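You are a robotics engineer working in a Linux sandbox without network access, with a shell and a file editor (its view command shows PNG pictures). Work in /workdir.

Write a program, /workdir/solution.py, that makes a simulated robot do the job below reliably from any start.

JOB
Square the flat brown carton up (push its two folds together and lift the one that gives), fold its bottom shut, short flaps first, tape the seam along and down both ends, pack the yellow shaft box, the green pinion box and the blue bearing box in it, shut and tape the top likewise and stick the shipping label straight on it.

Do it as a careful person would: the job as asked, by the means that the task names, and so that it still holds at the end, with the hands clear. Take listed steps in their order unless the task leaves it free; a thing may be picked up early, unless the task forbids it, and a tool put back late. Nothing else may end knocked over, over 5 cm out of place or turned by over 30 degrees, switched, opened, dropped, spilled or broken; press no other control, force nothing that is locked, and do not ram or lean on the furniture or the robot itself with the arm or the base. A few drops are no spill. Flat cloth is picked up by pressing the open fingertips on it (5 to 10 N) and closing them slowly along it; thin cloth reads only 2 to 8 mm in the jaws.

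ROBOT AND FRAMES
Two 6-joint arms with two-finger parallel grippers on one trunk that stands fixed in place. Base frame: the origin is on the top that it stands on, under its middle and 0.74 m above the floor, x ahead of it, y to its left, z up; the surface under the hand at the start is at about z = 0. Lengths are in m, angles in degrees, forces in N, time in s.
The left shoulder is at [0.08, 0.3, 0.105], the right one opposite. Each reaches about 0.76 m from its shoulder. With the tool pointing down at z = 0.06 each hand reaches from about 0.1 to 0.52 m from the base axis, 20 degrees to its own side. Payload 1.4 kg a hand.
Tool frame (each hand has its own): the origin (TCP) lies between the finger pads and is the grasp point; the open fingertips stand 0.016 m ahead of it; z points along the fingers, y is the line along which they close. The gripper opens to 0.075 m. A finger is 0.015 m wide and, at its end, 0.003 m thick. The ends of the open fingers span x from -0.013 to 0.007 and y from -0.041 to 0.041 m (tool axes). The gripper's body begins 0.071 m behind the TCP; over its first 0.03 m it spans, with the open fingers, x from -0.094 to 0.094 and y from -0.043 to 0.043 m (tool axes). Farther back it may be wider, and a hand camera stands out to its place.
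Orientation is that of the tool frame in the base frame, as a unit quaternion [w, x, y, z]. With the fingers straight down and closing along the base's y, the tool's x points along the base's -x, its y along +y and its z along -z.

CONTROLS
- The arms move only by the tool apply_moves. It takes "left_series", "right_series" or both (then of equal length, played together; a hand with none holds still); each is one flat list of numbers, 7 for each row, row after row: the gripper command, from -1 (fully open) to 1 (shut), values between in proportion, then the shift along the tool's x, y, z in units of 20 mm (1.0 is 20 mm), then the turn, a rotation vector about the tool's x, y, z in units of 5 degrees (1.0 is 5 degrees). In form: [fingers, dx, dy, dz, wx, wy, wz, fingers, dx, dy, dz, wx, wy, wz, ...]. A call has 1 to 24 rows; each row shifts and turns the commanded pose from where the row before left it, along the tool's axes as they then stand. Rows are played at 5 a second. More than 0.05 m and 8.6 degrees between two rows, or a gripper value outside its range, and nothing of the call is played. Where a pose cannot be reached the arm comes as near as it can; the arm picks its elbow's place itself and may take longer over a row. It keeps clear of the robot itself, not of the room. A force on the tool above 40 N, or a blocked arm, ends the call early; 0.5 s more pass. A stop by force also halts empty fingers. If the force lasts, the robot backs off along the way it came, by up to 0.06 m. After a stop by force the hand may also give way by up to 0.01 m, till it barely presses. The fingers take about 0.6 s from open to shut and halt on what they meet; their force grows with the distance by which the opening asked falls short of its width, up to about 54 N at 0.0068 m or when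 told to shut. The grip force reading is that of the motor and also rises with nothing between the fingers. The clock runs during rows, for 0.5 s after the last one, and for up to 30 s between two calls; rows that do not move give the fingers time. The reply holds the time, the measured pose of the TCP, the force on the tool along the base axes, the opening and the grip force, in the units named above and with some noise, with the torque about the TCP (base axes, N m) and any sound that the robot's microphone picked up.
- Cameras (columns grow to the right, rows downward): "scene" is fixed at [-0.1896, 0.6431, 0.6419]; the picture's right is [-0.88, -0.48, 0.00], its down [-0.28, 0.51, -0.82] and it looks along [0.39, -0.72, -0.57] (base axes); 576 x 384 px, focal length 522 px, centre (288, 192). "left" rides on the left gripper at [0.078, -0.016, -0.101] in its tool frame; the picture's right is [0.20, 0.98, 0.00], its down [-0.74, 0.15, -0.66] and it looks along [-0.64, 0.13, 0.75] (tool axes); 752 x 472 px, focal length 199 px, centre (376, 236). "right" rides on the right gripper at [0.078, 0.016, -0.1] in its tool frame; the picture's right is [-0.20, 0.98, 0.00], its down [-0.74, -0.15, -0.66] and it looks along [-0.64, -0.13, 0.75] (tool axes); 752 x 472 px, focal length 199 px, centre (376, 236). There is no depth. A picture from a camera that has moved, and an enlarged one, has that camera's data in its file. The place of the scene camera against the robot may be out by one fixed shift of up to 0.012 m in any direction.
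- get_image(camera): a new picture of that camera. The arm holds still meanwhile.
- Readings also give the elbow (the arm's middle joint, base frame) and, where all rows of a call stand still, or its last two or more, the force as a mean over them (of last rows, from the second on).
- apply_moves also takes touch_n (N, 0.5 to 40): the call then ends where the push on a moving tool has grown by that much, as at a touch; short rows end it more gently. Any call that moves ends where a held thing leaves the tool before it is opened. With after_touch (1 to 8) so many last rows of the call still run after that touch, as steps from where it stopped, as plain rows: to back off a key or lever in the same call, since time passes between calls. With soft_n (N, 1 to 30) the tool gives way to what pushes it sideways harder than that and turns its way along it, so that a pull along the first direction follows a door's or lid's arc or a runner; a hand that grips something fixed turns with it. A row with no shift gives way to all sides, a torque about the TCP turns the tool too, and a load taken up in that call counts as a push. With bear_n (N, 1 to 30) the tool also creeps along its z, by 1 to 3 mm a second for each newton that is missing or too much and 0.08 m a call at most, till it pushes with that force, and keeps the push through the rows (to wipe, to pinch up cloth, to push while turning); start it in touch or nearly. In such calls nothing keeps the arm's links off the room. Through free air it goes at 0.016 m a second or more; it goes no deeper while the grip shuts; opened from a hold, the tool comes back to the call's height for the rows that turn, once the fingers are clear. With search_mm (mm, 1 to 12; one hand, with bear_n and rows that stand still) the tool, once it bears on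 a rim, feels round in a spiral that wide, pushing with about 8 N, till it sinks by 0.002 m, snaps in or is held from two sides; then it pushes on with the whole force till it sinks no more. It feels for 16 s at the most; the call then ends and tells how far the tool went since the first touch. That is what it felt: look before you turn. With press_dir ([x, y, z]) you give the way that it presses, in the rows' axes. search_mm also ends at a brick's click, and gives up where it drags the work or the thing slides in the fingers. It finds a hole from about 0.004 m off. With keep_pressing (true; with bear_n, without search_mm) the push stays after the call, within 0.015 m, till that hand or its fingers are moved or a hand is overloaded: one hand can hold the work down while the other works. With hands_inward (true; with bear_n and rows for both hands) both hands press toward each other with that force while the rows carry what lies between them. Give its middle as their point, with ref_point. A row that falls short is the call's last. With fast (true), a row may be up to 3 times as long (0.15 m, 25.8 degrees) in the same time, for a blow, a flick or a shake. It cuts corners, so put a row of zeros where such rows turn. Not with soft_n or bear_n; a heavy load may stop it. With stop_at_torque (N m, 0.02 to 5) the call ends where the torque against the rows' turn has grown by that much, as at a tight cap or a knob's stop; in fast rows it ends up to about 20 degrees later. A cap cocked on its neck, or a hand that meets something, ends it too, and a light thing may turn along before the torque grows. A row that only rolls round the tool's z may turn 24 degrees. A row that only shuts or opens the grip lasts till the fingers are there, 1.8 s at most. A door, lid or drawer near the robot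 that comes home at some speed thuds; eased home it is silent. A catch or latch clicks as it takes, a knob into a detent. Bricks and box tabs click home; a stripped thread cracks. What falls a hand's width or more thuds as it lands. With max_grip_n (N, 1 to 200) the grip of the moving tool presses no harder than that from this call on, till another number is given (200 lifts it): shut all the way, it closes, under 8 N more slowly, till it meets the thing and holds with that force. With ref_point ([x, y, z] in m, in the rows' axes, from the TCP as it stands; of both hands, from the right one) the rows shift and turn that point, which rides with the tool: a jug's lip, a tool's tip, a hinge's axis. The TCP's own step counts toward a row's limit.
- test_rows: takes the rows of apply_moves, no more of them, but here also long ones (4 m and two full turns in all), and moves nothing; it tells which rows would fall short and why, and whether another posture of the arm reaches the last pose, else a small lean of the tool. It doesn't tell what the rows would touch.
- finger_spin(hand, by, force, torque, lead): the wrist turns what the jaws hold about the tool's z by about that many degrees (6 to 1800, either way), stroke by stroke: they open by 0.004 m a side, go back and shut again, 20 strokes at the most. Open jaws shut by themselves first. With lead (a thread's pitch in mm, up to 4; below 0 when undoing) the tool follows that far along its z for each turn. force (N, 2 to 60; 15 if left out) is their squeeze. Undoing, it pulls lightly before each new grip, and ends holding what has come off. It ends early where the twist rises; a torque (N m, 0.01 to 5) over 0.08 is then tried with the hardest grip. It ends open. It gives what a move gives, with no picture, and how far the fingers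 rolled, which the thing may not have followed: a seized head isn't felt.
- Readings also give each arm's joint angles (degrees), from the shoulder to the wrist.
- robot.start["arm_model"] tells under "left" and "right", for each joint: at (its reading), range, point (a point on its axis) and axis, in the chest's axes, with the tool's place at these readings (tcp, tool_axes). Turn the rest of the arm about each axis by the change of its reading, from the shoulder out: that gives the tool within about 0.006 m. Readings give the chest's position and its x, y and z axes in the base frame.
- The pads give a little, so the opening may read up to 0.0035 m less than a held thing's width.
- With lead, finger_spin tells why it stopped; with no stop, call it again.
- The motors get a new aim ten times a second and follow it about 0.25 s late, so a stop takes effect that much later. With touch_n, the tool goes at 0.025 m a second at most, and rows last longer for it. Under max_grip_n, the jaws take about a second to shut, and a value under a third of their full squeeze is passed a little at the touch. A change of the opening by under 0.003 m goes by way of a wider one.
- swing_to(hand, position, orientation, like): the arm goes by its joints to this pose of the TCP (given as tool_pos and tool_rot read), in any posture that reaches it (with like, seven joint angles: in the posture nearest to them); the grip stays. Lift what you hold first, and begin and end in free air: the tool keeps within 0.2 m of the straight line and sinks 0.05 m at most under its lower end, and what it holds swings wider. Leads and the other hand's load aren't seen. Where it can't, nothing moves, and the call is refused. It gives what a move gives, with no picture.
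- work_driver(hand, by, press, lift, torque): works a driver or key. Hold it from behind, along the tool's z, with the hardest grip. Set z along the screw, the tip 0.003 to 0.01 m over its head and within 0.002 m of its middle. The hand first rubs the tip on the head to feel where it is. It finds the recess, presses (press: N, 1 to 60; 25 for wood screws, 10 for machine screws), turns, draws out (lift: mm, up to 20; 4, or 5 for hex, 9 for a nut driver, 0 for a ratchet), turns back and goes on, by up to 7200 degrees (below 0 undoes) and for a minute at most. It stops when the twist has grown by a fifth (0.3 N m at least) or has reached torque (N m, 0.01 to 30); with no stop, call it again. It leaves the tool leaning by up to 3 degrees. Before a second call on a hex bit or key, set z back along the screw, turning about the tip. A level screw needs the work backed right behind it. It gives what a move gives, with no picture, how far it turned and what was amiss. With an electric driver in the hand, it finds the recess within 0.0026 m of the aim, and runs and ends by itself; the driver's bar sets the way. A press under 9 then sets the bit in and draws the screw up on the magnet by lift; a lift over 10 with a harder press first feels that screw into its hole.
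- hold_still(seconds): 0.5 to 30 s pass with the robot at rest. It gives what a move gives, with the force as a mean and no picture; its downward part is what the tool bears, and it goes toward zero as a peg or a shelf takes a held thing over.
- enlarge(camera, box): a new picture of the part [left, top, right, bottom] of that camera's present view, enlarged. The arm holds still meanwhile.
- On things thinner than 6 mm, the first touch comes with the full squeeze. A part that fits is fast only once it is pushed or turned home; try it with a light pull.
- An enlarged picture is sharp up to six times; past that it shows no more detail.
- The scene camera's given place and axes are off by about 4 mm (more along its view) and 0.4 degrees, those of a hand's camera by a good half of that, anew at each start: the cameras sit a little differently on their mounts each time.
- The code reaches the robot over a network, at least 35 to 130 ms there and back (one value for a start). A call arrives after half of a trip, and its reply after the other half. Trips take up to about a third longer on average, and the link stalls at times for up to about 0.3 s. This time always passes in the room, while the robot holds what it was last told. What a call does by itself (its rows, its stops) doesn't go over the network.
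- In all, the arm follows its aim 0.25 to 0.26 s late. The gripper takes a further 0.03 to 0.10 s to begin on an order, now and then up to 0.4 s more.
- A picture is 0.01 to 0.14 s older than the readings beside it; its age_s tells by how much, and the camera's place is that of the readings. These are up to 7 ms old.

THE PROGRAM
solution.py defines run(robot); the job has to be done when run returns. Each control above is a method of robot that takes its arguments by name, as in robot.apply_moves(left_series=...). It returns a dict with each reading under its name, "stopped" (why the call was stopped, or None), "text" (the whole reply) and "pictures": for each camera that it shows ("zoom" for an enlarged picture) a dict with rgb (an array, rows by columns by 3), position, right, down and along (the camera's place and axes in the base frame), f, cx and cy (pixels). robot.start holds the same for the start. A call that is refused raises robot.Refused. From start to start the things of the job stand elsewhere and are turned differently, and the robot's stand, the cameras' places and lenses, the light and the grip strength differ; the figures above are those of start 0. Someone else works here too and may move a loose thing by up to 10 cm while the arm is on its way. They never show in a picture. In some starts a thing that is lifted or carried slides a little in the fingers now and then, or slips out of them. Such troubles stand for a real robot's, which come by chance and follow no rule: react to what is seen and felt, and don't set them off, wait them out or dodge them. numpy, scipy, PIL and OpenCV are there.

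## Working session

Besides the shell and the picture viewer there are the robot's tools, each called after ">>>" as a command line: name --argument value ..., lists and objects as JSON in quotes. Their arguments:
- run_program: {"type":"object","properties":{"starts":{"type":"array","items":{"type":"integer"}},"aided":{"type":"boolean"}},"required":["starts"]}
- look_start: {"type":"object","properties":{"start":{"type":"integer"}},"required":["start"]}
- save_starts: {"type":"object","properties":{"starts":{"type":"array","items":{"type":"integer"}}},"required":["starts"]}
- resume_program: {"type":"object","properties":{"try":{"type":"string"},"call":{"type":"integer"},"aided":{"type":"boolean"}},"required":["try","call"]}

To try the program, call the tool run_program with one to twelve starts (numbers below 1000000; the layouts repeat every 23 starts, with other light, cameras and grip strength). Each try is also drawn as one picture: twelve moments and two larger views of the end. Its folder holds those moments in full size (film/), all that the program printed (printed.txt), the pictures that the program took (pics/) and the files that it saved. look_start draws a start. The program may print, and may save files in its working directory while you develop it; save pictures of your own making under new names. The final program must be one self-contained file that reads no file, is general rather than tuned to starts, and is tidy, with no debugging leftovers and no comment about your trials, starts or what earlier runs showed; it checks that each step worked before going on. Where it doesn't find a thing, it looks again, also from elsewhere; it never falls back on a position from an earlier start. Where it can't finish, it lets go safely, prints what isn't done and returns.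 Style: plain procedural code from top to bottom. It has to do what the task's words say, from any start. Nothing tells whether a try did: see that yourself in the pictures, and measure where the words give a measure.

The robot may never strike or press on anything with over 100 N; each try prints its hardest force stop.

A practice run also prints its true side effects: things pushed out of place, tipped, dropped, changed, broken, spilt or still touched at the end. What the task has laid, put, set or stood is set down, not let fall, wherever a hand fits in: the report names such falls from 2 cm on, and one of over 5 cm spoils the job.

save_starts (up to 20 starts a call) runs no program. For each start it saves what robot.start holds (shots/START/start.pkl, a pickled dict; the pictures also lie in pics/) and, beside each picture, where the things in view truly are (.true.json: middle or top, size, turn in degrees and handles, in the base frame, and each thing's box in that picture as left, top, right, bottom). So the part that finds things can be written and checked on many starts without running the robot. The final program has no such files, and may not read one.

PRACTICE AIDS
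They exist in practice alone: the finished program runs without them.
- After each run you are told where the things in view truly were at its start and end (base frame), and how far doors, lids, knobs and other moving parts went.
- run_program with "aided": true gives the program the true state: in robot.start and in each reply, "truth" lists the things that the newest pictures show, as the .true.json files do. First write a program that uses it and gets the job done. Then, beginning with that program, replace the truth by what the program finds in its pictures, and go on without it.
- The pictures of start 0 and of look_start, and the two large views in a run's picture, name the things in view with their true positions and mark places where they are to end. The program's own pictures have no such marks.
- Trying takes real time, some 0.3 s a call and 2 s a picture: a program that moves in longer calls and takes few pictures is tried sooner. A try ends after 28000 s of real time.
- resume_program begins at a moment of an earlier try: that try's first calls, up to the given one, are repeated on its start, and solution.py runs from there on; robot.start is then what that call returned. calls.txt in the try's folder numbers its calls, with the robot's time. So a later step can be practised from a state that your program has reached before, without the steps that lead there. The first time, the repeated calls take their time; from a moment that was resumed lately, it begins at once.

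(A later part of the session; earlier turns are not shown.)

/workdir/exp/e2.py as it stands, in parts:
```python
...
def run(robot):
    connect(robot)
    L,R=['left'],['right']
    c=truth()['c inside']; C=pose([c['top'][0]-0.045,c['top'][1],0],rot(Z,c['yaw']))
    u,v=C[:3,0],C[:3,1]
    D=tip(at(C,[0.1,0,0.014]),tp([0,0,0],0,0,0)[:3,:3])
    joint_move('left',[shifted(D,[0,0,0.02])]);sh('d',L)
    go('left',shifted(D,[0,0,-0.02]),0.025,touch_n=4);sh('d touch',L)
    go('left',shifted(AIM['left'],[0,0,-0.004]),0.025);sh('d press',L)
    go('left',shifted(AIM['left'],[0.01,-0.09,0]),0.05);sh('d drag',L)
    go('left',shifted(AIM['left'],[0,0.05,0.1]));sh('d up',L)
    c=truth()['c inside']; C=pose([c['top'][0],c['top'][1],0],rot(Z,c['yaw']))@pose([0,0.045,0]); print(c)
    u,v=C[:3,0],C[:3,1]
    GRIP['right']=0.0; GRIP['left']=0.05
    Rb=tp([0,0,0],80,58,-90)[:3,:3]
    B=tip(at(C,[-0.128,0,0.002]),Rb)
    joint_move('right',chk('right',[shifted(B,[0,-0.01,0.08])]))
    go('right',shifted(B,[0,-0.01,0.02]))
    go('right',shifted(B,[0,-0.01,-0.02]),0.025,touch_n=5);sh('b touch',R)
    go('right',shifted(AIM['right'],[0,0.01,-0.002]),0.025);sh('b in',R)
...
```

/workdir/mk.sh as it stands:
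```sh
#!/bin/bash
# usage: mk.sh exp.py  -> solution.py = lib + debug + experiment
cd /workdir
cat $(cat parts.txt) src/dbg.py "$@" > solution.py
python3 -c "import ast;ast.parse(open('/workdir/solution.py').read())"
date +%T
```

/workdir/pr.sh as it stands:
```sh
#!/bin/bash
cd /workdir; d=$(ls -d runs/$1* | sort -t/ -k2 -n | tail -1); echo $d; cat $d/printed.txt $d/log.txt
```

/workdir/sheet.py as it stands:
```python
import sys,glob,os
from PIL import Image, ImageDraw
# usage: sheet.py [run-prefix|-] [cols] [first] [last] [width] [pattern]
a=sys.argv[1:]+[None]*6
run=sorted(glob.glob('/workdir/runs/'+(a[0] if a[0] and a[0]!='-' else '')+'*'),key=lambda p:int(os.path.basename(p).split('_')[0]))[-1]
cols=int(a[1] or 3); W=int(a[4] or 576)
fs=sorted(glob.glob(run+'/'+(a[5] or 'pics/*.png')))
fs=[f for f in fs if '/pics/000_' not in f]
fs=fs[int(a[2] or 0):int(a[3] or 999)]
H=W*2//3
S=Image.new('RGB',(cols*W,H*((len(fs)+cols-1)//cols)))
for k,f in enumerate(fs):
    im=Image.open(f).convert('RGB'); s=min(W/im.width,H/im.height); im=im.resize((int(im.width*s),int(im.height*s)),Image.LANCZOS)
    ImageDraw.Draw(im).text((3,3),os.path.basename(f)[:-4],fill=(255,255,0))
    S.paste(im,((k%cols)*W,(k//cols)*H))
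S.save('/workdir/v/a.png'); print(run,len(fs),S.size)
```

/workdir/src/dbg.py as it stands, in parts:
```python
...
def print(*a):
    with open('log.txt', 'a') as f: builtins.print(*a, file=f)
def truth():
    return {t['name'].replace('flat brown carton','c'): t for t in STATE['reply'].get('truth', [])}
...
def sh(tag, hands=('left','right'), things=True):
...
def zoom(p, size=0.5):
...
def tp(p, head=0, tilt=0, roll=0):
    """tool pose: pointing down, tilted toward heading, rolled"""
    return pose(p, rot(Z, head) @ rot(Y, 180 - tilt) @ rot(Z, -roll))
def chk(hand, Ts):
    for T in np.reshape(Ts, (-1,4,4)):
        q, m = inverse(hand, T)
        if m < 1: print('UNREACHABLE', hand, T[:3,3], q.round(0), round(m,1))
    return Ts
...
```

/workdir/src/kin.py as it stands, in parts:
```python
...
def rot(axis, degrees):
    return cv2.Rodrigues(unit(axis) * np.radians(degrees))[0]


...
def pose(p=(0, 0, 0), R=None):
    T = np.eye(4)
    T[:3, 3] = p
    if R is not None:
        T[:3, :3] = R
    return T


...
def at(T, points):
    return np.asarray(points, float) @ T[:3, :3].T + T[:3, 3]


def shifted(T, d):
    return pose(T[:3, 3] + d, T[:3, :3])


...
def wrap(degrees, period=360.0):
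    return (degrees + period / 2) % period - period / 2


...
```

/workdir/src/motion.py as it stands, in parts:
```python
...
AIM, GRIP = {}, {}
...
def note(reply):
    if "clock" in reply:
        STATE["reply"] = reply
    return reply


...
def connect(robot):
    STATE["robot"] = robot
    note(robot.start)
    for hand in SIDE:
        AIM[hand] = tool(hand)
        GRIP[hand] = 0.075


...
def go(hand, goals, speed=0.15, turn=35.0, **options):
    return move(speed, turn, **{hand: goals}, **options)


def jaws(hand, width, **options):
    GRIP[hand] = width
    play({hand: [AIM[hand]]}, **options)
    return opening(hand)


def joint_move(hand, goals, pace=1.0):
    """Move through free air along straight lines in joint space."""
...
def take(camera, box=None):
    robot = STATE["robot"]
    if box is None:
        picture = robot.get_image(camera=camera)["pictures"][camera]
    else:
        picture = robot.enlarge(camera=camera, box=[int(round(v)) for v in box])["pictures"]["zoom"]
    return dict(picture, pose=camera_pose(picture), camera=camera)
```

>>> run_program --starts '[19]' --aided true

```text
start 19: the program ran to its end; ended at 52 s after 32 calls; force stops 0; side effects: none; picture: runs/007_start19/film.png
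truly, at the start (base frame, m): yellow shaft box middle [0.195, -0.24, 0.017], turned -66.0 degrees; flat brown carton inside top [0.28, 0.105, 0.089], turned 90.0 degrees; green pinion box middle [0.312, -0.3, 0.015], turned 25.0 degrees; shipping label middle [0.092, 0.5, 0.075], turned 90.0 degrees; flat brown carton back bottom flap middle [0.329, 0.275, 0.012], turned to 0.0 degrees (shut 90.0, open 0.0); flat brown carton back wall middle [0.235, 0.275, 0.012], turned to 178.0 degrees (shut 90.0, open 0.0); flat brown carton front bottom flap middle [0.329, 0.105, 0.002], turned to 0.0 degrees (shut 90.0, open 0.0); flat brown carton left bottom flap middle [0.325, 0.07, 0.009], turned to 0.0 degrees (shut 90.0, open 0.0); flat brown carton back top flap middle [0.141, 0.275, 0.012], turned to 0.0 degrees (shut 90.0, open 0.0); flat brown carton left wall middle [0.235, 0.07, 0.009], turned to 2.0 degrees (shut 90.0, open 0.0); red tape gun middle [0.28, 0.586, 0.029], turned -82.0 degrees; flat brown carton left top flap middle [0.145, 0.07, 0.009], turned to 0.0 degrees (shut 90.0, open 0.0); label feeder middle [0.059, 0.5, 0.038], turned 90.0 degrees
truly, at the end (base frame, m): flat brown carton middle [0.241, 0.0, 0.002], turned 90.0 degrees; yellow shaft box middle [0.195, -0.24, 0.017], turned -66.0 degrees; flat brown carton inside top [0.286, 0.0, 0.089], turned 90.0 degrees; green pinion box middle [0.312, -0.3, 0.015], turned 25.0 degrees; blue bearing box middle [0.261, -0.146, 0.01], turned -90.0 degrees; shipping label middle [0.092, 0.5, 0.075], turned 90.0 degrees; flat brown carton left wall middle [0.241, -0.036, 0.009], turned to 2.0 degrees (shut 90.0, open 0.0); flat brown carton left top flap middle [0.151, -0.035, 0.009], turned to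 0.0 degrees (shut 90.0, open 0.0); flat brown carton left bottom flap middle [0.331, -0.036, 0.009], turned to 0.0 degrees (shut 90.0, open 0.0); flat brown carton front top flap middle [0.148, 0.0, 0.002], turned to 0.0 degrees (shut 90.0, open 0.0); flat brown carton back wall middle [0.242, 0.17, 0.012], turned to 178.0 degrees (shut 90.0, open 0.0); flat brown carton front bottom flap middle [0.335, -0.001, 0.002], turned to 0.0 degrees (shut 90.0, open 0.0); flat brown carton back bottom flap middle [0.335, 0.169, 0.012], turned to 0.0 degrees (shut 90.0, open 0.0); flat brown carton back top flap middle [0.148, 0.17, 0.012], turned to 0.0 degrees (shut 90.0, open 0.0); label feeder middle [0.059, 0.5, 0.038], turned 90.0 degrees; leaflet middle [-0.159, 0.14, 0.133], turned 90.0 degrees
truly, parts that move: flat brown carton back bottom flap turns from 90 (shut) to 0 (open) degrees: 0 at the start, 0 to 0 on the way, 0 at the end; flat brown carton back wall turns from 90 (shut) to 0 (open) degrees: 178 at the start, 178 to 178 on the way, 178 at the end; flat brown carton front bottom flap turns from 90 (shut) to 0 (open) degrees: 0 at the start, 0 to 0 on the way, 0 at the end; flat brown carton left bottom flap turns from 90 (shut) to 0 (open) degrees: 0 at the start, 0 to 0 on the way, 0 at the end; flat brown carton back top flap turns from 90 (shut) to 0 (open) degrees: 0 at the start, 0 to 0 on the way, 0 at the end; flat brown carton left wall turns from 90 (shut) to 0 (open) degrees: 2 at the start, 2 to 2 on the way, 2 at the end; flat brown carton left top flap turns from 90 (shut) to 0 (open) degrees: 0 at the start, 0 to 0 on the way, 0 at the end; flat brown carton front top flap turns from 90 (shut) to 0 (open) degrees: 0 at the start, 0 to 0 on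 the way, 0 at the end
```

```bash
cd /workdir; ./pr.sh; python3 sheet.py - 3
```

```text
runs/007_start19
[2s/2] d: l [0.23  0.207 0.053] e[-1.5  1.6  2.6] 0.7d F[ 4.1 -0.3  1.8] w0.0750 | BW=178 LW=2
[4s/4] d touch: l [0.23  0.205 0.03 ] e[-2.  -0.3 -0. ] 0.6d F[0.3 1.1 0. ] w0.0750 STOP row 7 (left hand): the ..e tool changed by as much | BW=178 LW=2
[4s/6] d press: l [0.23  0.205 0.029] e[-1.6 -0.4  3. ] 0.3d F[0.7 0.6 2.5] w0.0750 | BW=178 LW=2
[7s/11] d drag: l [0.238 0.121 0.029] e[-3.8  5.6  3.7] 1.2d F[-0.6  3.4  2.4] w0.0747 | BW=178 LW=2
[8s/14] d up: l [0.239 0.165 0.124] e[-2.8  0.1 -1.2] 0.3d F[-1.5  0.  -0.9] w0.0750 | BW=178 LW=2
{'name': 'flat brown carton inside', 'top': [0.284, 0.031, 0.089], 'size': [0.228, 0.158], 'yaw': 87.0}
[13s/21] b touch: r [ 0.227 -0.117  0.032] e[0.3 0.7 1.7] 1.3d F[-2.8  1.6  0.7] w0.0000 STOP row 2 (right hand): the..he tool changed by as muc | BW=178 LW=2
[14s/24] b in: r [ 0.228 -0.106  0.031] e[0.8 1.2 2.1] 0.6d F[ 1.2 -0.8  0.7] w0.0000 | BW=178 LW=2
[20s/35] p touch: l [0.251 0.345 0.02 ] e[-4.3  0.7 -0. ] 0.3d F[-0.5  0.  -0.3] w0.0499 STOP row 6 (left hand): the ..e tool changed by as much | BW=178 LW=2
[22s/41] p in: l [0.252 0.309 0.021] e[-3.4  4.4 -2.1] 1.0d F[0.4 2.2 0.3] w0.0499 r [ 0.228 -0.106  0.031] e[1.2 0.8 2.1] 0.5d F[ 0.2 -0.5  0.9] w0.0000 | BW=178 LW=2
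r0 0.15005481860981704
[24s/47] 10: l [0.249 0.297 0.041] e[-3.6  1.3 -4.3] 1.0d F[-0.7  0.2 -0.4] w0.0499 | BW=178 LW=2 [0.241, 0.0, 0.002] 90.0 0
[26s/51] 30: l [0.247 0.273 0.084] e[-3.2  1.5 -3.3] 0.7d F[-1.1  0.1 -1.1] w0.0499 | BW=178 LW=2 [0.241, 0.0, 0.002] 90.0 0
[28s/54] 60: l [0.246 0.234 0.139] e[-2.   0.5 -3. ] 0.5d F[-0.9  0.5 -2.3] w0.0499 | BW=178 LW=2 [0.241, 0.0, 0.002] 90.0 0
[30s/56] 75: l [0.243 0.2   0.151] e[-3.2  0.5 -2.6] 0.5d F[1.6 0.6 1.2] w0.0499 | BW=178 LW=2 [0.241, 0.0, 0.002] 90.0 0
[31s/59] back: l [0.247 0.267 0.104] e[-3.3 -1.2 -0.2] 0.1d F[0.5 0.  0.8] w0.0499 | BW=178 LW=2 [0.241, 0.0, 0.002] 90.0 0
[34s/63] 90: l [0.242 0.163 0.157] e[-2.9 -0.8 -3.3] 0.7d F[ 0.   1.4 -0.9] w0.0499 | BW=178 LW=2 [0.241, 0.0, 0.002] 90.0 0
[36s/66] back: l [0.246 0.244 0.13 ] e[-2.6  1.3  0.3] 0.3d F[ 0.6 -1.2 -0.6] w0.0499 | BW=178 LW=2 [0.241, 0.0, 0.002] 90.0 0
[39s/71] 105: l [0.239 0.127 0.154] e[-3.6 -0.5 -3.3] 0.5d F[-0.6  1.   0.6] w0.0499 | BW=178 LW=2 [0.241, 0.0, 0.002] 90.0 0
[41s/73] back: l [0.246 0.211 0.146] e[-1.1  0.  -2.3] 0.3d F[-1.3 -0.4 -1.1] w0.0499 | BW=178 LW=2 [0.241, 0.0, 0.002] 90.0 0
UNREACHABLE left [0.2406 0.0929 0.1452] [-33. -20. 123.  62. -14. 124.] -5.9
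clipped left [0.242 0.113 0.146] [-28. -22. 124.  64. -15. 119.] -0.8
clipped left [0.241 0.103 0.146] [-30. -21. 123.  63. -15. 121.] -3.4
clipped left [0.241 0.093 0.145] [-33. -20. 123.  62. -14. 124.] -5.9
[44s/77] 120: l [0.232 0.094 0.143] e[-3.3  0.4 -1.5] 0.7d F[-1.   2.3 -0.5] w0.0499 | BW=178 LW=2 [0.241, 0.0, 0.002] 90.0 0
[46s/80] back: l [0.242 0.176 0.157] e[-3.2  0.2 -1.8] 0.6d F[-1.2 -1.1 -3.1] w0.0499 | BW=178 LW=2 [0.241, 0.0, 0.002] 90.0 0
[51s/87] wait: l [0.242 0.176 0.157] e[-3.   0.2 -1.6] 0.6d F[-0.2 -0.6 -0.5] w0.0499 r [ 0.228 -0.106  0.031] e[1.1 0.8 2.1] 0.5d F[-0. -0. -0.] w0.0000 | BW=178 LW=2 [0.241, 0.0, 0.002] 90.0 0
/workdir/runs/007_start19 6 (1728, 768)
```

View /workdir/v/a.png

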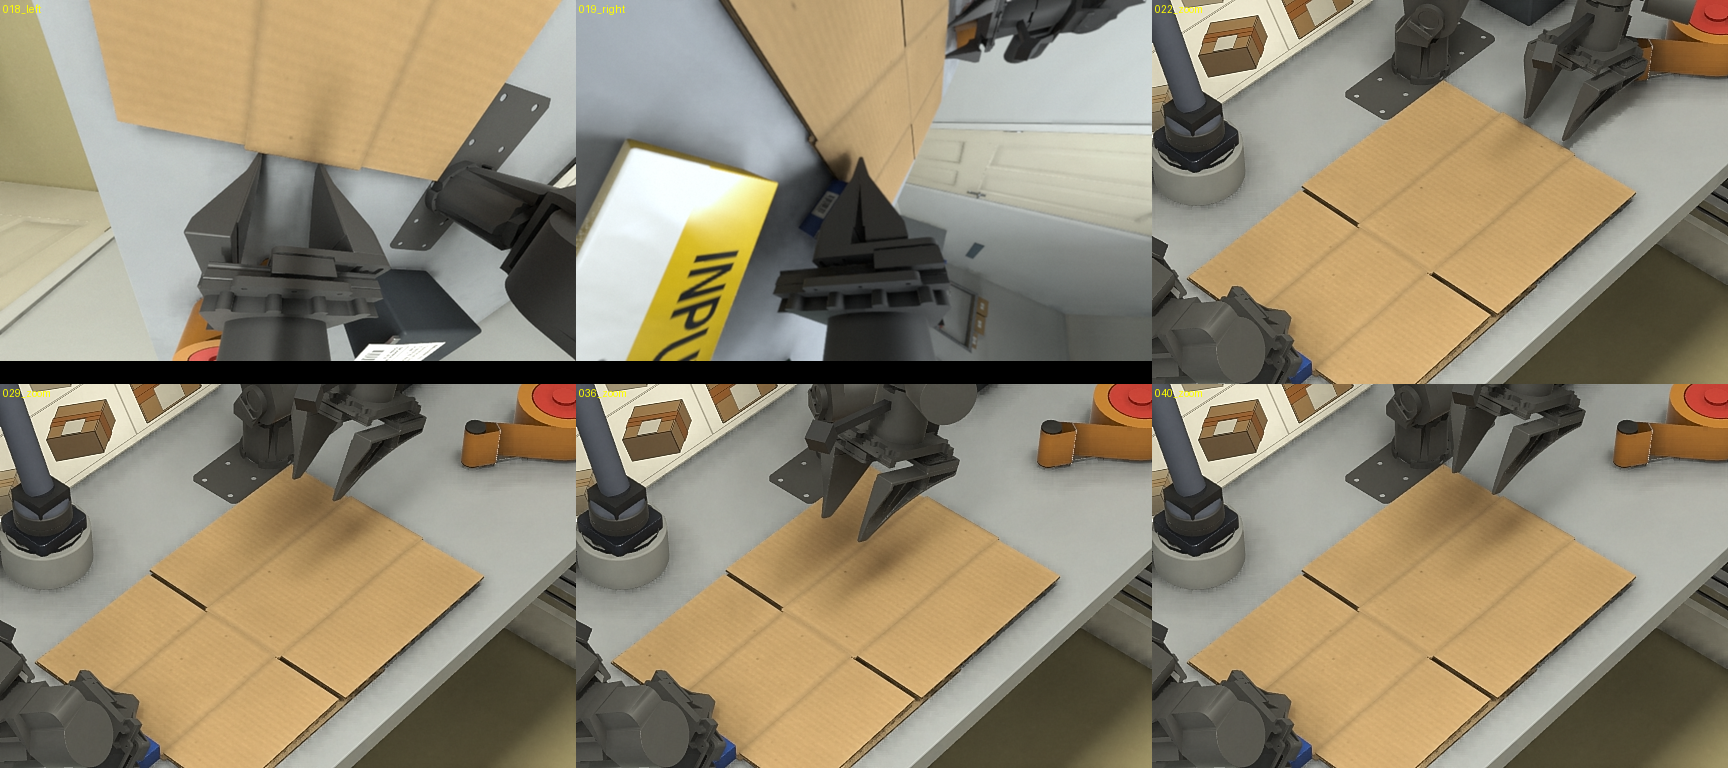

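```bash
cd /workdir; python3 - <<'EOF'
s=open('exp/e2.py').read()
a=s.index("    c=truth()['c inside']; C=pose([c['top'][0]-0.045"); b=s.index("    c=truth()['c inside']; C=pose([c['top'][0],c")
s=s[:a]+'''    for p,yaw,to in (([0.261,-0.135,0.022],0,[0.15,-0.5,0.022]),([0.195,-0.24,0.025],-66,[0.27,-0.45,0.025])):
        T=tp(p,yaw); U=tp(to,-40)
        joint_move('right',[shifted(T,[0,0,0.08])]); go('right',T); jaws('right',0.0); go('right',[shifted(T,[0,0,0.08]),shifted(U,[0,0,0.08]),U]); jaws('right',0.075); go('right',shifted(U,[0,0,0.1]))
'''+s[b:]
open('exp/e2.py','w').write(s)
EOF
./mk.sh exp/e2.py; head -7 runs/007*/calls.txt
```

```text
22:37:55
1 1.6 s apply_moves
2 3.5 s apply_moves
3 4.2 s apply_moves
4 6.8 s apply_moves
5 8.2 s apply_moves
6 10.6 s apply_moves
7 11.6 s apply_moves
```

>>> resume_program --try "007_start19" --call 5 --aided true

```text
start 19: the program ran to its end; ended at 74 s after 40 calls; force stops 0; side effects: none; picture: runs/008_start19/film.png
truly, at the start (base frame, m): yellow shaft box middle [0.195, -0.24, 0.017], turned -66.0 degrees; flat brown carton inside top [0.28, 0.105, 0.089], turned 90.0 degrees; green pinion box middle [0.312, -0.3, 0.015], turned 25.0 degrees; shipping label middle [0.092, 0.5, 0.075], turned 90.0 degrees; flat brown carton back bottom flap middle [0.329, 0.275, 0.012], turned to 0.0 degrees (shut 90.0, open 0.0); flat brown carton back wall middle [0.235, 0.275, 0.012], turned to 178.0 degrees (shut 90.0, open 0.0); flat brown carton front bottom flap middle [0.329, 0.105, 0.002], turned to 0.0 degrees (shut 90.0, open 0.0); flat brown carton left bottom flap middle [0.325, 0.07, 0.009], turned to 0.0 degrees (shut 90.0, open 0.0); flat brown carton back top flap middle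 [0.141, 0.275, 0.012], turned to 0.0 degrees (shut 90.0, open 0.0); flat brown carton left wall middle [0.235, 0.07, 0.009], turned to 2.0 degrees (shut 90.0, open 0.0); red tape gun middle [0.28, 0.586, 0.029], turned -82.0 degrees; flat brown carton left top flap middle [0.145, 0.07, 0.009], turned to 0.0 degrees (shut 90.0, open 0.0); label feeder middle [0.059, 0.5, 0.038], turned 90.0 degrees
truly, at the end (base frame, m): flat brown carton middle [0.242, 0.003, 0.002], turned 90.0 degrees; yellow shaft box middle [0.272, -0.448, 0.017], turned -41.0 degrees; flat brown carton inside top [0.286, 0.004, 0.089], turned 90.0 degrees; green pinion box middle [0.312, -0.3, 0.015], turned 25.0 degrees; blue bearing box middle [0.261, -0.142, 0.01], turned -90.0 degrees; shipping label middle [0.092, 0.5, 0.075], turned 90.0 degrees; flat brown carton left wall middle [0.242, -0.032, 0.009], turned to 2.0 degrees (shut 90.0, open 0.0); flat brown carton left top flap middle [0.152, -0.032, 0.009], turned to 0.0 degrees (shut 90.0, open 0.0); flat brown carton left bottom flap middle [0.332, -0.031, 0.009], turned to 0.0 degrees (shut 90.0, open 0.0); flat brown carton front top flap middle [0.148, 0.003, 0.002], turned to 0.0 degrees (shut 90.0, open 0.0); flat brown carton back wall middle [0.241, 0.173, 0.012], turned to 178.0 degrees (shut 90.0, open 0.0); flat brown carton front bottom flap middle [0.335, 0.004, 0.002], turned to 0.0 degrees (shut 90.0, open 0.0); flat brown carton back bottom flap middle [0.335, 0.174, 0.012], turned to 0.0 degrees (shut 90.0, open 0.0); flat brown carton back top flap middle [0.147, 0.173, 0.012], turned to 0.0 degrees (shut 90.0, open 0.0); label feeder middle [0.059, 0.5, 0.038], turned 90.0 degrees; leaflet middle [-0.159, 0.14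, 0.133], turned 90.0 degrees
truly, parts that move: flat brown carton back bottom flap turns from 90 (shut) to 0 (open) degrees: 0 at the start, 0 to 0 on the way, 0 at the end; flat brown carton back wall turns from 90 (shut) to 0 (open) degrees: 178 at the start, 178 to 178 on the way, 178 at the end; flat brown carton front bottom flap turns from 90 (shut) to 0 (open) degrees: 0 at the start, 0 to 0 on the way, 0 at the end; flat brown carton left bottom flap turns from 90 (shut) to 0 (open) degrees: 0 at the start, 0 to 0 on the way, 0 at the end; flat brown carton back top flap turns from 90 (shut) to 0 (open) degrees: 0 at the start, 0 to 0 on the way, 0 at the end; flat brown carton left wall turns from 90 (shut) to 0 (open) degrees: 2 at the start, 2 to 2 on the way, 2 at the end; flat brown carton left top flap turns from 90 (shut) to 0 (open) degrees: 0 at the start, 0 to 0 on the way, 0 at the end; flat brown carton front top flap turns from 90 (shut) to 0 (open) degrees: 0 at the start, 0 to 0 on the way, 0 at the end
```

```bash
cd /workdir; ./pr.sh; python3 sheet.py - 3
```

```text
runs/008_start19
{'name': 'flat brown carton inside', 'top': [0.284, 0.035, 0.089], 'size': [0.228, 0.158], 'yaw': 88.0}
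[35s/56] b touch: r [ 0.232 -0.111  0.031] e[2.4 3.  0.5] 1.5d F[ 3.  -1.1  0. ] w0.0000 STOP row 3 (right hand): the..he tool changed by as muc | BW=178 LW=2
[36s/58] b in: r [ 0.234 -0.102  0.03 ] e[4.6 2.4 1.9] 1.9d F[0.  0.  0.6] w0.0000 | BW=178 LW=2
[42s/68] p touch: l [0.25  0.347 0.02 ] e[ 0.3 -0.9 -0. ] 0.3d F[-0.2  0.3 -0.1] w0.0499 STOP row 6 (left hand): the ..e tool changed by as much | BW=178 LW=2
[45s/73] p in: l [0.252 0.311 0.021] e[ 1.9  3.6 -2. ] 0.6d F[ 0.7  2.4 -0.2] w0.0499 r [ 0.234 -0.102  0.03 ] e[4.7 2.2 2. ] 1.9d F[ 0.1  0.2 -0.4] w0.0000 | BW=178 LW=2
r0 0.1500243669192362
[47s/79] 10: l [0.246 0.301 0.041] e[-1.4  1.9 -4.1] 0.5d F[ 0.3  0.7 -2.3] w0.0499 | BW=178 LW=2 [0.242, 0.003, 0.002] 90.0 0
[49s/82] 30: l [0.245 0.275 0.084] e[-1.6  0.2 -3.8] 0.3d F[ 0.1  0.9 -1. ] w0.0499 | BW=178 LW=2 [0.242, 0.003, 0.002] 90.0 0
[51s/85] 60: l [0.245 0.238 0.139] e[ 0.4  0.5 -2.8] 0.1d F[-0.3  1.6 -1.6] w0.0499 | BW=178 LW=2 [0.242, 0.003, 0.002] 90.0 0
[52s/87] 75: l [0.244 0.205 0.151] e[ 0.5  1.6 -2.5] 0.6d F[-0.2  1.4  0.3] w0.0499 | BW=178 LW=2 [0.242, 0.003, 0.002] 90.0 0
[54s/89] back: l [0.246 0.271 0.105] e[ 0.4 -0.8  0.7] 0.4d F[-0.2 -1.2  0.7] w0.0499 | BW=178 LW=2 [0.242, 0.003, 0.002] 90.0 0
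[57s/92] 90: l [0.243 0.167 0.159] e[ 0.7 -0.2 -0.9] 0.3d F[-1.5  0.8 -0.5] w0.0499 | BW=178 LW=2 [0.242, 0.003, 0.002] 90.0 0
[59s/96] back: l [0.244 0.247 0.129] e[-0.3  1.4 -1.1] 0.7d F[-0.7 -1.4 -0.7] w0.0499 | BW=178 LW=2 [0.242, 0.003, 0.002] 90.0 0
[62s/99] 105: l [0.239 0.132 0.156] e[-1.9  0.9 -1.7] 0.3d F[-0.6  1.  -1.6] w0.0499 | BW=178 LW=2 [0.242, 0.003, 0.002] 90.0 0
[64s/101] back: l [0.247 0.213 0.149] e[ 2.9 -1.1 -0.2] 0.7d F[-0.9 -1.1 -0.4] w0.0499 | BW=178 LW=2 [0.242, 0.003, 0.002] 90.0 0
UNREACHABLE left [0.2396 0.0961 0.1452] [-32. -21. 123.  62. -14. 123.] -5.3
clipped left [0.24  0.116 0.146] [-27. -22. 124.  65. -15. 118.] -0.1
clipped left [0.24  0.106 0.146] [-30. -22. 124.  64. -15. 121.] -2.8
clipped left [0.24  0.096 0.145] [-32. -21. 123.  62. -14. 123.] -5.3
[66s/105] 120: l [0.234 0.098 0.144] e[-1.3  1.2 -0.6] 0.7d F[ 0.8  1.3 -1.5] w0.0499 | BW=178 LW=2 [0.242, 0.003, 0.002] 90.0 0
[68s/109] back: l [0.243 0.178 0.155] e[ 0.2 -0.9 -4.1] 0.4d F[-1.3  0.3 -2.4] w0.0499 | BW=178 LW=2 [0.242, 0.003, 0.002] 90.0 0
[74s/115] wait: l [0.243 0.179 0.155] e[ 0.6 -0.7 -3.7] 0.2d F[-0.  -0.4 -0.5] w0.0499 r [ 0.234 -0.102  0.03 ] e[4.6 2.3 2. ] 1.9d F[ 0.  -0.2  0. ] w0.0000 | BW=178 LW=2 [0.242, 0.003, 0.002] 90.0 0
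/workdir/runs/008_start19 7 (1728, 1152)
```

View /workdir/v/a.png

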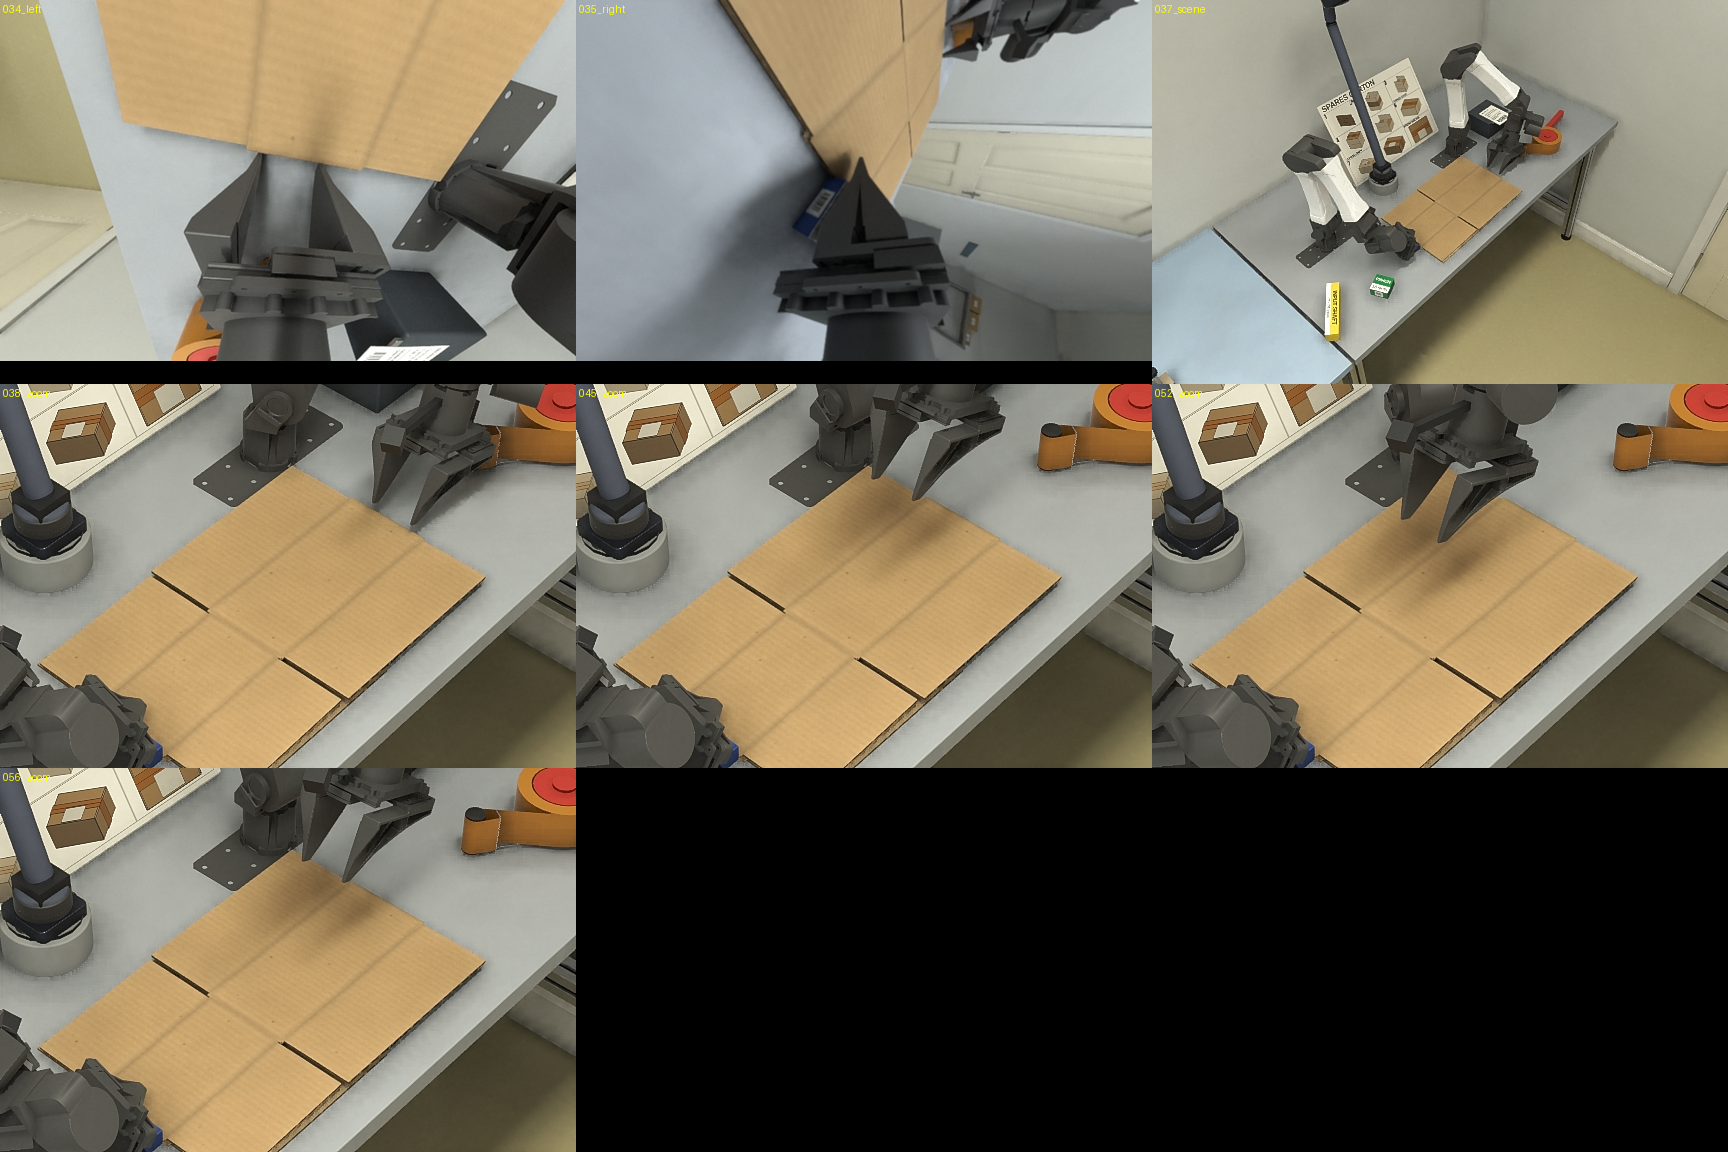

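```bash
cd /workdir; cat > exp/e2.py <<'EOF'
def tip(p,R): return pose(p-R@[-0.003,0,0.016],R)
def cpose():
    c=truth()['c inside']; return pose([c['top'][0],c['top'][1],0],rot(Z,c['yaw']))@pose([0,0.045,0])
def run(robot):
    connect(robot)
    L,R=['left'],['right']
    for n,to in (('yellow shaft box',[0.23,-0.43,0.025]),('blue bearing box',[0.2,-0.33,0.022])):
        t=truth()[n]; T=tp([*t['centre'][:2],to[2]],wrap(t['yaw'],180)); U=tp(to,-20)
        joint_move('right',[shifted(T,[0,0,0.08])]); t=truth()[n]; T=tp([*t['centre'][:2],to[2]],wrap(t['yaw']-30,180 if 'shaft' in n else 90)+30)
        go('right',[shifted(T,[0,0,0.08]),T]); jaws('right',0.0); go('right',[shifted(T,[0,0,0.08]),shifted(U,[0,0,0.08]),U]); jaws('right',0.075); go('right',shifted(U,[0,0,0.1]))
    C=cpose()
    D=tip(at(C,[0.1,0,0.014]),tp([0,0,0],0,0,0)[:3,:3])
    joint_move('left',[shifted(D,[0,0,0.02])])
    go('left',shifted(D,[0,0,-0.02]),0.025,touch_n=4)
    go('left',shifted(AIM['left'],[0,0,-0.004]),0.025)
    go('left',shifted(AIM['left'],[0.01,-0.12,0]),0.05)
    go('left',shifted(AIM['left'],[0,0.0,0.1]))
    C=cpose()
    u,v=C[:3,0],C[:3,1]
    GRIP['right']=0.0; GRIP['left']=0.05
    Rb=tp([0,0,0],80,58,-90)[:3,:3]
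    B=tip(at(C,[-0.128,0,0.002]),Rb)
    joint_move('right',chk('right',[shifted(B,[0,-0.01,0.08])]))
    go('right',shifted(B,[0,-0.01,0.02]))
    go('right',shifted(B,[0,-0.01,-0.02]),0.025,touch_n=5);sh('b touch',R)
    go('right',shifted(AIM['right'],[0,0.01,-0.002]),0.025);sh('b in',R)
    Rp=tp([0,0,0],90,-15,0)[:3,:3]
    P=tip(at(C,[0.31,0,0.002]),Rp)
    joint_move('left',chk('left',[shifted(P,[0,0,0.06])]))
    go('left',shifted(P,[0,0,0.02]))
    go('left',shifted(P,[0,0,-0.02]),0.025,touch_n=5);sh('p touch',L)
    go('left',shifted(AIM['left'],[0,0,0.003]))
    go('left',shifted(AIM['left'],[0,-0.04,0]),0.025,touch_n=8);sh('p in')
    take('left');take('right')
    C=cpose()
    p0=at(AIM['left'],[-0.003,0,0.016]); hinge=at(C,[0.12,0,0.004]); r0=(p0-hinge)@u; print('r0',r0)
    def arc(a,r,lean=-15,off=0): 
        return tip(hinge+r*(np.cos(np.radians(a))*u+np.sin(np.radians(a))*Z)+off*(np.sin(np.radians(a))*u-np.cos(np.radians(a))*Z),rot(Z,-max(0,a-90)/3)@rot(Y,-min(a/10,5))@tp([0,0,0],90,lean,0)[:3,:3])
    go('left',chk('left',[arc(0,r0-0.008),arc(4,r0-0.008),arc(10,r0-0.008)]),0.03);sh('10')
    zoom(at(C,[0.08,0,0.05]),0.6)
    go('left',chk('left',[arc(20,r0-0.01),arc(30,r0-0.015)]),0.05);sh('30')
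    go('left',chk('left',[arc(45,0.15,-15,0.008),arc(60,0.145,-15,0.008)]),0.05);sh('60')
    for a in (75,90,105,120):
        go('left',chk('left',[arc(a,0.14,-20,0.008)]),0.05);sh(str(a),L)
        if a in(90,120): zoom(at(C,[0.08,0,0.05]),0.6)
        go('left',chk('left',[arc(a-35,0.14,-20,0.008)]),0.08);sh('back',[])
    note(robot.hold_still(seconds=5));sh('wait',[])
    zoom(at(C,[0.08,0,0.05]),0.6)
EOF
./mk.sh exp/e2.py
```

```text
22:40:57
```

>>> run_program --starts '[19]' --aided true

```text
start 19: the program crashed; ended at 3 s after 2 calls; force stops 0; side effects: none; picture: runs/009_start19/film.png
truly, at the start (base frame, m): yellow shaft box middle [0.195, -0.24, 0.017], turned -66.0 degrees; flat brown carton inside top [0.28, 0.105, 0.089], turned 90.0 degrees; green pinion box middle [0.312, -0.3, 0.015], turned 25.0 degrees; shipping label middle [0.092, 0.5, 0.075], turned 90.0 degrees; flat brown carton back bottom flap middle [0.329, 0.275, 0.012], turned to 0.0 degrees (shut 90.0, open 0.0); flat brown carton back wall middle [0.235, 0.275, 0.012], turned to 178.0 degrees (shut 90.0, open 0.0); flat brown carton front bottom flap middle [0.329, 0.105, 0.002], turned to 0.0 degrees (shut 90.0, open 0.0); flat brown carton left bottom flap middle [0.325, 0.07, 0.009], turned to 0.0 degrees (shut 90.0, open 0.0); flat brown carton back top flap middle [0.141, 0.275, 0.012], turned to 0.0 degrees (shut 90.0, open 0.0); flat brown carton left wall middle [0.235, 0.07, 0.009], turned to 2.0 degrees (shut 90.0, open 0.0); red tape gun middle [0.28, 0.586, 0.029], turned -82.0 degrees; flat brown carton left top flap middle [0.145, 0.07, 0.009], turned to 0.0 degrees (shut 90.0, open 0.0); label feeder middle [0.059, 0.5, 0.038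], turned 90.0 degrees
truly, at the end (base frame, m): yellow shaft box middle [0.195, -0.24, 0.017], turned -66.0 degrees; flat brown carton inside top [0.28, 0.105, 0.089], turned 90.0 degrees; green pinion box middle [0.312, -0.3, 0.015], turned 25.0 degrees; blue bearing box middle [0.252, -0.08, 0.01], turned -102.0 degrees; shipping label middle [0.092, 0.5, 0.075], turned 90.0 degrees; flat brown carton back bottom flap middle [0.329, 0.275, 0.012], turned to 0.0 degrees (shut 90.0, open 0.0); flat brown carton back wall middle [0.235, 0.275, 0.012], turned to 178.0 degrees (shut 90.0, open 0.0); flat brown carton front bottom flap middle [0.329, 0.105, 0.002], turned to 0.0 degrees (shut 90.0, open 0.0); flat brown carton left bottom flap middle [0.325, 0.07, 0.009], turned to 0.0 degrees (shut 90.0, open 0.0); flat brown carton back top flap middle [0.141, 0.275, 0.012], turned to 0.0 degrees (shut 90.0, open 0.0); flat brown carton left wall middle [0.235, 0.07, 0.009], turned to 2.0 degrees (shut 90.0, open 0.0); red tape gun middle [0.28, 0.586, 0.029], turned -82.0 degrees; flat brown carton left top flap middle [0.145, 0.07, 0.009], turned to 0.0 degrees (shut 90.0, open 0.0); flat brown carton front top flap middle [0.141, 0.105, 0.002], turned to 0.0 degrees (shut 90.0, open 0.0); label feeder middle [0.059, 0.5, 0.038], turned 90.0 degrees
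truly, parts that move: flat brown carton back bottom flap turns from 90 (shut) to 0 (open) degrees: 0 at the start, 0 to 0 on the way, 0 at the end; flat brown carton back wall turns from 90 (shut) to 0 (open) degrees: 178 at the start, 178 to 178 on the way, 178 at the end; flat brown carton front bottom flap turns from 90 (shut) to 0 (open) degrees: 0 at the start, 0 to 0 on the way, 0 at the end; flat brown carton left bottom flap turns from 90 (shut) to 0 (open) degrees: 0 at the start, 0 to 0 on the way, 0 at the end; flat brown carton back top flap turns from 90 (shut) to 0 (open) degrees: 0 at the start, 0 to 0 on the way, 0 at the end; flat brown carton left wall turns from 90 (shut) to 0 (open) degrees: 2 at the start, 2 to 2 on the way, 2 at the end; flat brown carton left top flap turns from 90 (shut) to 0 (open) degrees: 0 at the start, 0 to 0 on the way, 0 at the end; flat brown carton front top flap turns from 90 (shut) to 0 (open) degrees: 0 at the start, 0 to 0 on the way, 0 at the end
Traceback (most recent call last):
  File "solution.py", line 332, in run
    go('right',[shifted(T,[0,0,0.08]),T]); jaws('right',0.0); go('right',[shifted(T,[0,0,0.08]),shifted(U,[0,0,0.08]),U]); jaws('right',0.075); go('right',shifted(U,[0,0,0.1]))
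    ~~^^^^^^^^^^^^^^^^^^^^^^^^^^^^^^^^^^^
  File "solution.py", line 231, in go
    return move(speed, turn, **{hand: goals}, **options)
  File "solution.py", line 227, in move
    return play({hand: poses[1:] for hand, poses in tracks.items()}, **options)
  File "solution.py", line 188, in play
    reply = note(STATE["robot"].apply_moves(**series, **options))
                 ~~~~~~~~~~~~~~~~~~~~~~~~~~^^^^^^^^^^^^^^^^^^^^^
Refused: row 14 steps farther than a row can; nothing moved
```

```bash
cd /workdir; ./pr.sh; python3 sheet.py - 3
```

```text
runs/009_start19
Traceback (most recent call last):
  File "solution.py", line 332, in run
    go('right',[shifted(T,[0,0,0.08]),T]); jaws('right',0.0); go('right',[shifted(T,[0,0,0.08]),shifted(U,[0,0,0.08]),U]); jaws('right',0.075); go('right',shifted(U,[0,0,0.1]))
    ~~^^^^^^^^^^^^^^^^^^^^^^^^^^^^^^^^^^^
  File "solution.py", line 231, in go
    return move(speed, turn, **{hand: goals}, **options)
  File "solution.py", line 227, in move
    return play({hand: poses[1:] for hand, poses in tracks.items()}, **options)
  File "solution.py", line 188, in play
    reply = note(STATE["robot"].apply_moves(**series, **options))
                 ~~~~~~~~~~~~~~~~~~~~~~~~~~^^^^^^^^^^^^^^^^^^^^^
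Refused: row 14 steps farther than a row can; nothing moved
clipped right [ 0.195 -0.24   0.105] [  10.  -35.  133.   82.   -0. -124.] -6.2
clipped right [ 0.195 -0.24   0.105] [  11.  -36.  134.   83.   -0. -133.] -14.7
clipped right [ 0.195 -0.24   0.105] [  13.  -37.  134.   83.   -0. -142.] -23.6
clipped right [ 0.195 -0.24   0.105] [  16.  -38.  134.   84.   -0. -151.] -32.9
clipped right [ 0.195 -0.24   0.105] [  18.  -39.  135.   84.   -0. -160.] -42.4
clipped right [ 0.195 -0.24   0.105] [  21.  -39.  135.   84.   -0. -170.] -52.1
clipped right [ 0.195 -0.24   0.105] [  24.  -39.  135.   84.   -0. -180.] -61.9
clipped right [ 0.195 -0.24   0.105] [ 27. -39. 135.  84.  -0. 170.] -52.2
clipped right [ 0.195 -0.24   0.105] [ 30. -39. 135.  84.   0. 160.] -42.5
clipped right [ 0.195 -0.24   0.105] [ 32. -38. 134.  84.   0. 151.] -33.0
clipped right [ 0.195 -0.24   0.105] [ 35. -37. 134.  83.   0. 142.] -23.7
clipped right [ 0.195 -0.24   0.105] [ 37. -36. 134.  83.   0. 133.] -14.8
clipped right [ 0.195 -0.24   0.105] [ 38. -35. 133.  82.   0. 124.] -6.2Traceback (most recent call last):
    fh = fp.fileno()
         ^^^^^^^^^
AttributeError: '_idat' object has no attribute 'fileno'

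During handling of the above exception, another exception occurred:

Traceback (most recent call last):
  File "/workdir/sheet.py", line 16, in <module>
    S.save('/workdir/v/a.png'); print(run,len(fs),S.size)
    ~~~~~~^^^^^^^^^^^^^^^^^^^^
ValueError: cannot write empty image
```

View /workdir/v/a.png

```bash
cd /workdir; sed -i "s/wrap(t\['yaw'\]-30,180 if 'shaft' in n else 90)+30/wrap(t['yaw'],180)/" exp/e2.py
cat > src/dbgtail.py <<'EOF'

_run = run
def run(robot):
    import traceback
    try: _run(robot)
    except Exception: print(''.join(traceback.format_exc().splitlines(True)[-12:])[-1500:])
EOF
sed -i 's#"$@" >#"$@" src/dbgtail.py >#' mk.sh; sed -i 's/H\*((len(fs)+cols-1)\/\/cols)/max(8,H*((len(fs)+cols-1)\/\/cols))/' sheet.py; ./mk.sh exp/e2.py
```

```text
22:41:41
```

>>> run_program --starts '[19]' --aided true

```text
start 19: the program ran to its end; ended at 11 s after 6 calls; force stops 0; side effects: none; picture: runs/010_start19/film.png
truly, at the start (base frame, m): yellow shaft box middle [0.195, -0.24, 0.017], turned -66.0 degrees; flat brown carton inside top [0.28, 0.105, 0.089], turned 90.0 degrees; green pinion box middle [0.312, -0.3, 0.015], turned 25.0 degrees; shipping label middle [0.092, 0.5, 0.075], turned 90.0 degrees; flat brown carton back bottom flap middle [0.329, 0.275, 0.012], turned to 0.0 degrees (shut 90.0, open 0.0); flat brown carton back wall middle [0.235, 0.275, 0.012], turned to 178.0 degrees (shut 90.0, open 0.0); flat brown carton front bottom flap middle [0.329, 0.105, 0.002], turned to 0.0 degrees (shut 90.0, open 0.0); flat brown carton left bottom flap middle [0.325, 0.07, 0.009], turned to 0.0 degrees (shut 90.0, open 0.0); flat brown carton back top flap middle [0.141, 0.275, 0.012], turned to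 0.0 degrees (shut 90.0, open 0.0); flat brown carton left wall middle [0.235, 0.07, 0.009], turned to 2.0 degrees (shut 90.0, open 0.0); red tape gun middle [0.28, 0.586, 0.029], turned -82.0 degrees; flat brown carton left top flap middle [0.145, 0.07, 0.009], turned to 0.0 degrees (shut 90.0, open 0.0); label feeder middle [0.059, 0.5, 0.038], turned 90.0 degrees
truly, at the end (base frame, m): yellow shaft box middle [0.235, -0.429, 0.017], turned -20.0 degrees; flat brown carton inside top [0.28, 0.105, 0.089], turned 90.0 degrees; green pinion box middle [0.312, -0.3, 0.015], turned 25.0 degrees; blue bearing box middle [0.252, -0.08, 0.01], turned -102.0 degrees; shipping label middle [0.092, 0.5, 0.075], turned 90.0 degrees; flat brown carton back bottom flap middle [0.329, 0.275, 0.012], turned to 0.0 degrees (shut 90.0, open 0.0); flat brown carton back wall middle [0.235, 0.275, 0.012], turned to 178.0 degrees (shut 90.0, open 0.0); flat brown carton front bottom flap middle [0.329, 0.105, 0.002], turned to 0.0 degrees (shut 90.0, open 0.0); flat brown carton left bottom flap middle [0.325, 0.07, 0.009], turned to 0.0 degrees (shut 90.0, open 0.0); flat brown carton back top flap middle [0.141, 0.275, 0.012], turned to 0.0 degrees (shut 90.0, open 0.0); flat brown carton left wall middle [0.235, 0.07, 0.009], turned to 2.0 degrees (shut 90.0, open 0.0); red tape gun middle [0.28, 0.586, 0.029], turned -82.0 degrees; flat brown carton front top flap middle [0.141, 0.105, 0.002], turned to 0.0 degrees (shut 90.0, open 0.0); flat brown carton left top flap middle [0.145, 0.07, 0.009], turned to 0.0 degrees (shut 90.0, open 0.0); label feeder middle [0.059, 0.5, 0.038], turned 90.0 degrees
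truly, parts that move: flat brown carton back bottom flap turns from 90 (shut) to 0 (open) degrees: 0 at the start, 0 to 0 on the way, 0 at the end; flat brown carton back wall turns from 90 (shut) to 0 (open) degrees: 178 at the start, 178 to 178 on the way, 178 at the end; flat brown carton front bottom flap turns from 90 (shut) to 0 (open) degrees: 0 at the start, 0 to 0 on the way, 0 at the end; flat brown carton left bottom flap turns from 90 (shut) to 0 (open) degrees: 0 at the start, 0 to 0 on the way, 0 at the end; flat brown carton back top flap turns from 90 (shut) to 0 (open) degrees: 0 at the start, 0 to 0 on the way, 0 at the end; flat brown carton left wall turns from 90 (shut) to 0 (open) degrees: 2 at the start, 2 to 2 on the way, 2 at the end; flat brown carton left top flap turns from 90 (shut) to 0 (open) degrees: 0 at the start, 0 to 0 on the way, 0 at the end; flat brown carton front top flap turns from 90 (shut) to 0 (open) degrees: 0 at the start, 0 to 0 on the way, 0 at the end
```

```bash
cd /workdir; ./pr.sh; python3 sheet.py - 3
```

```text
runs/010_start19
Traceback (most recent call last):
  File "solution.py", line 375, in run
    try: _run(robot)
         ~~~~^^^^^^^
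  File "solution.py", line 330, in run
    t=truth()[n]; T=tp([*t['centre'][:2],to[2]],wrap(t['yaw'],180)); U=tp(to,-20)
      ~~~~~~~^^^
KeyError: 'blue bearing box'

/workdir/runs/010_start19 0 (1728, 8)
```

View /workdir/v/a.png

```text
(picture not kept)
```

```bash
cd /workdir; sed -i "s/for n,to in (('yellow shaft box',\[0.23,-0.43,0.025\]),('blue bearing box',\[0.2,-0.33,0.022\])):/for n,to in (('blue bearing box',[0.2,-0.33,0.022]),):/; s/t=truth()\[n\]/take('scene');t=truth().get(n,dict(centre=[0.252,-0.08],yaw=-102))/g" exp/e2.py; ./mk.sh exp/e2.py
```

```text
22:42:42
```

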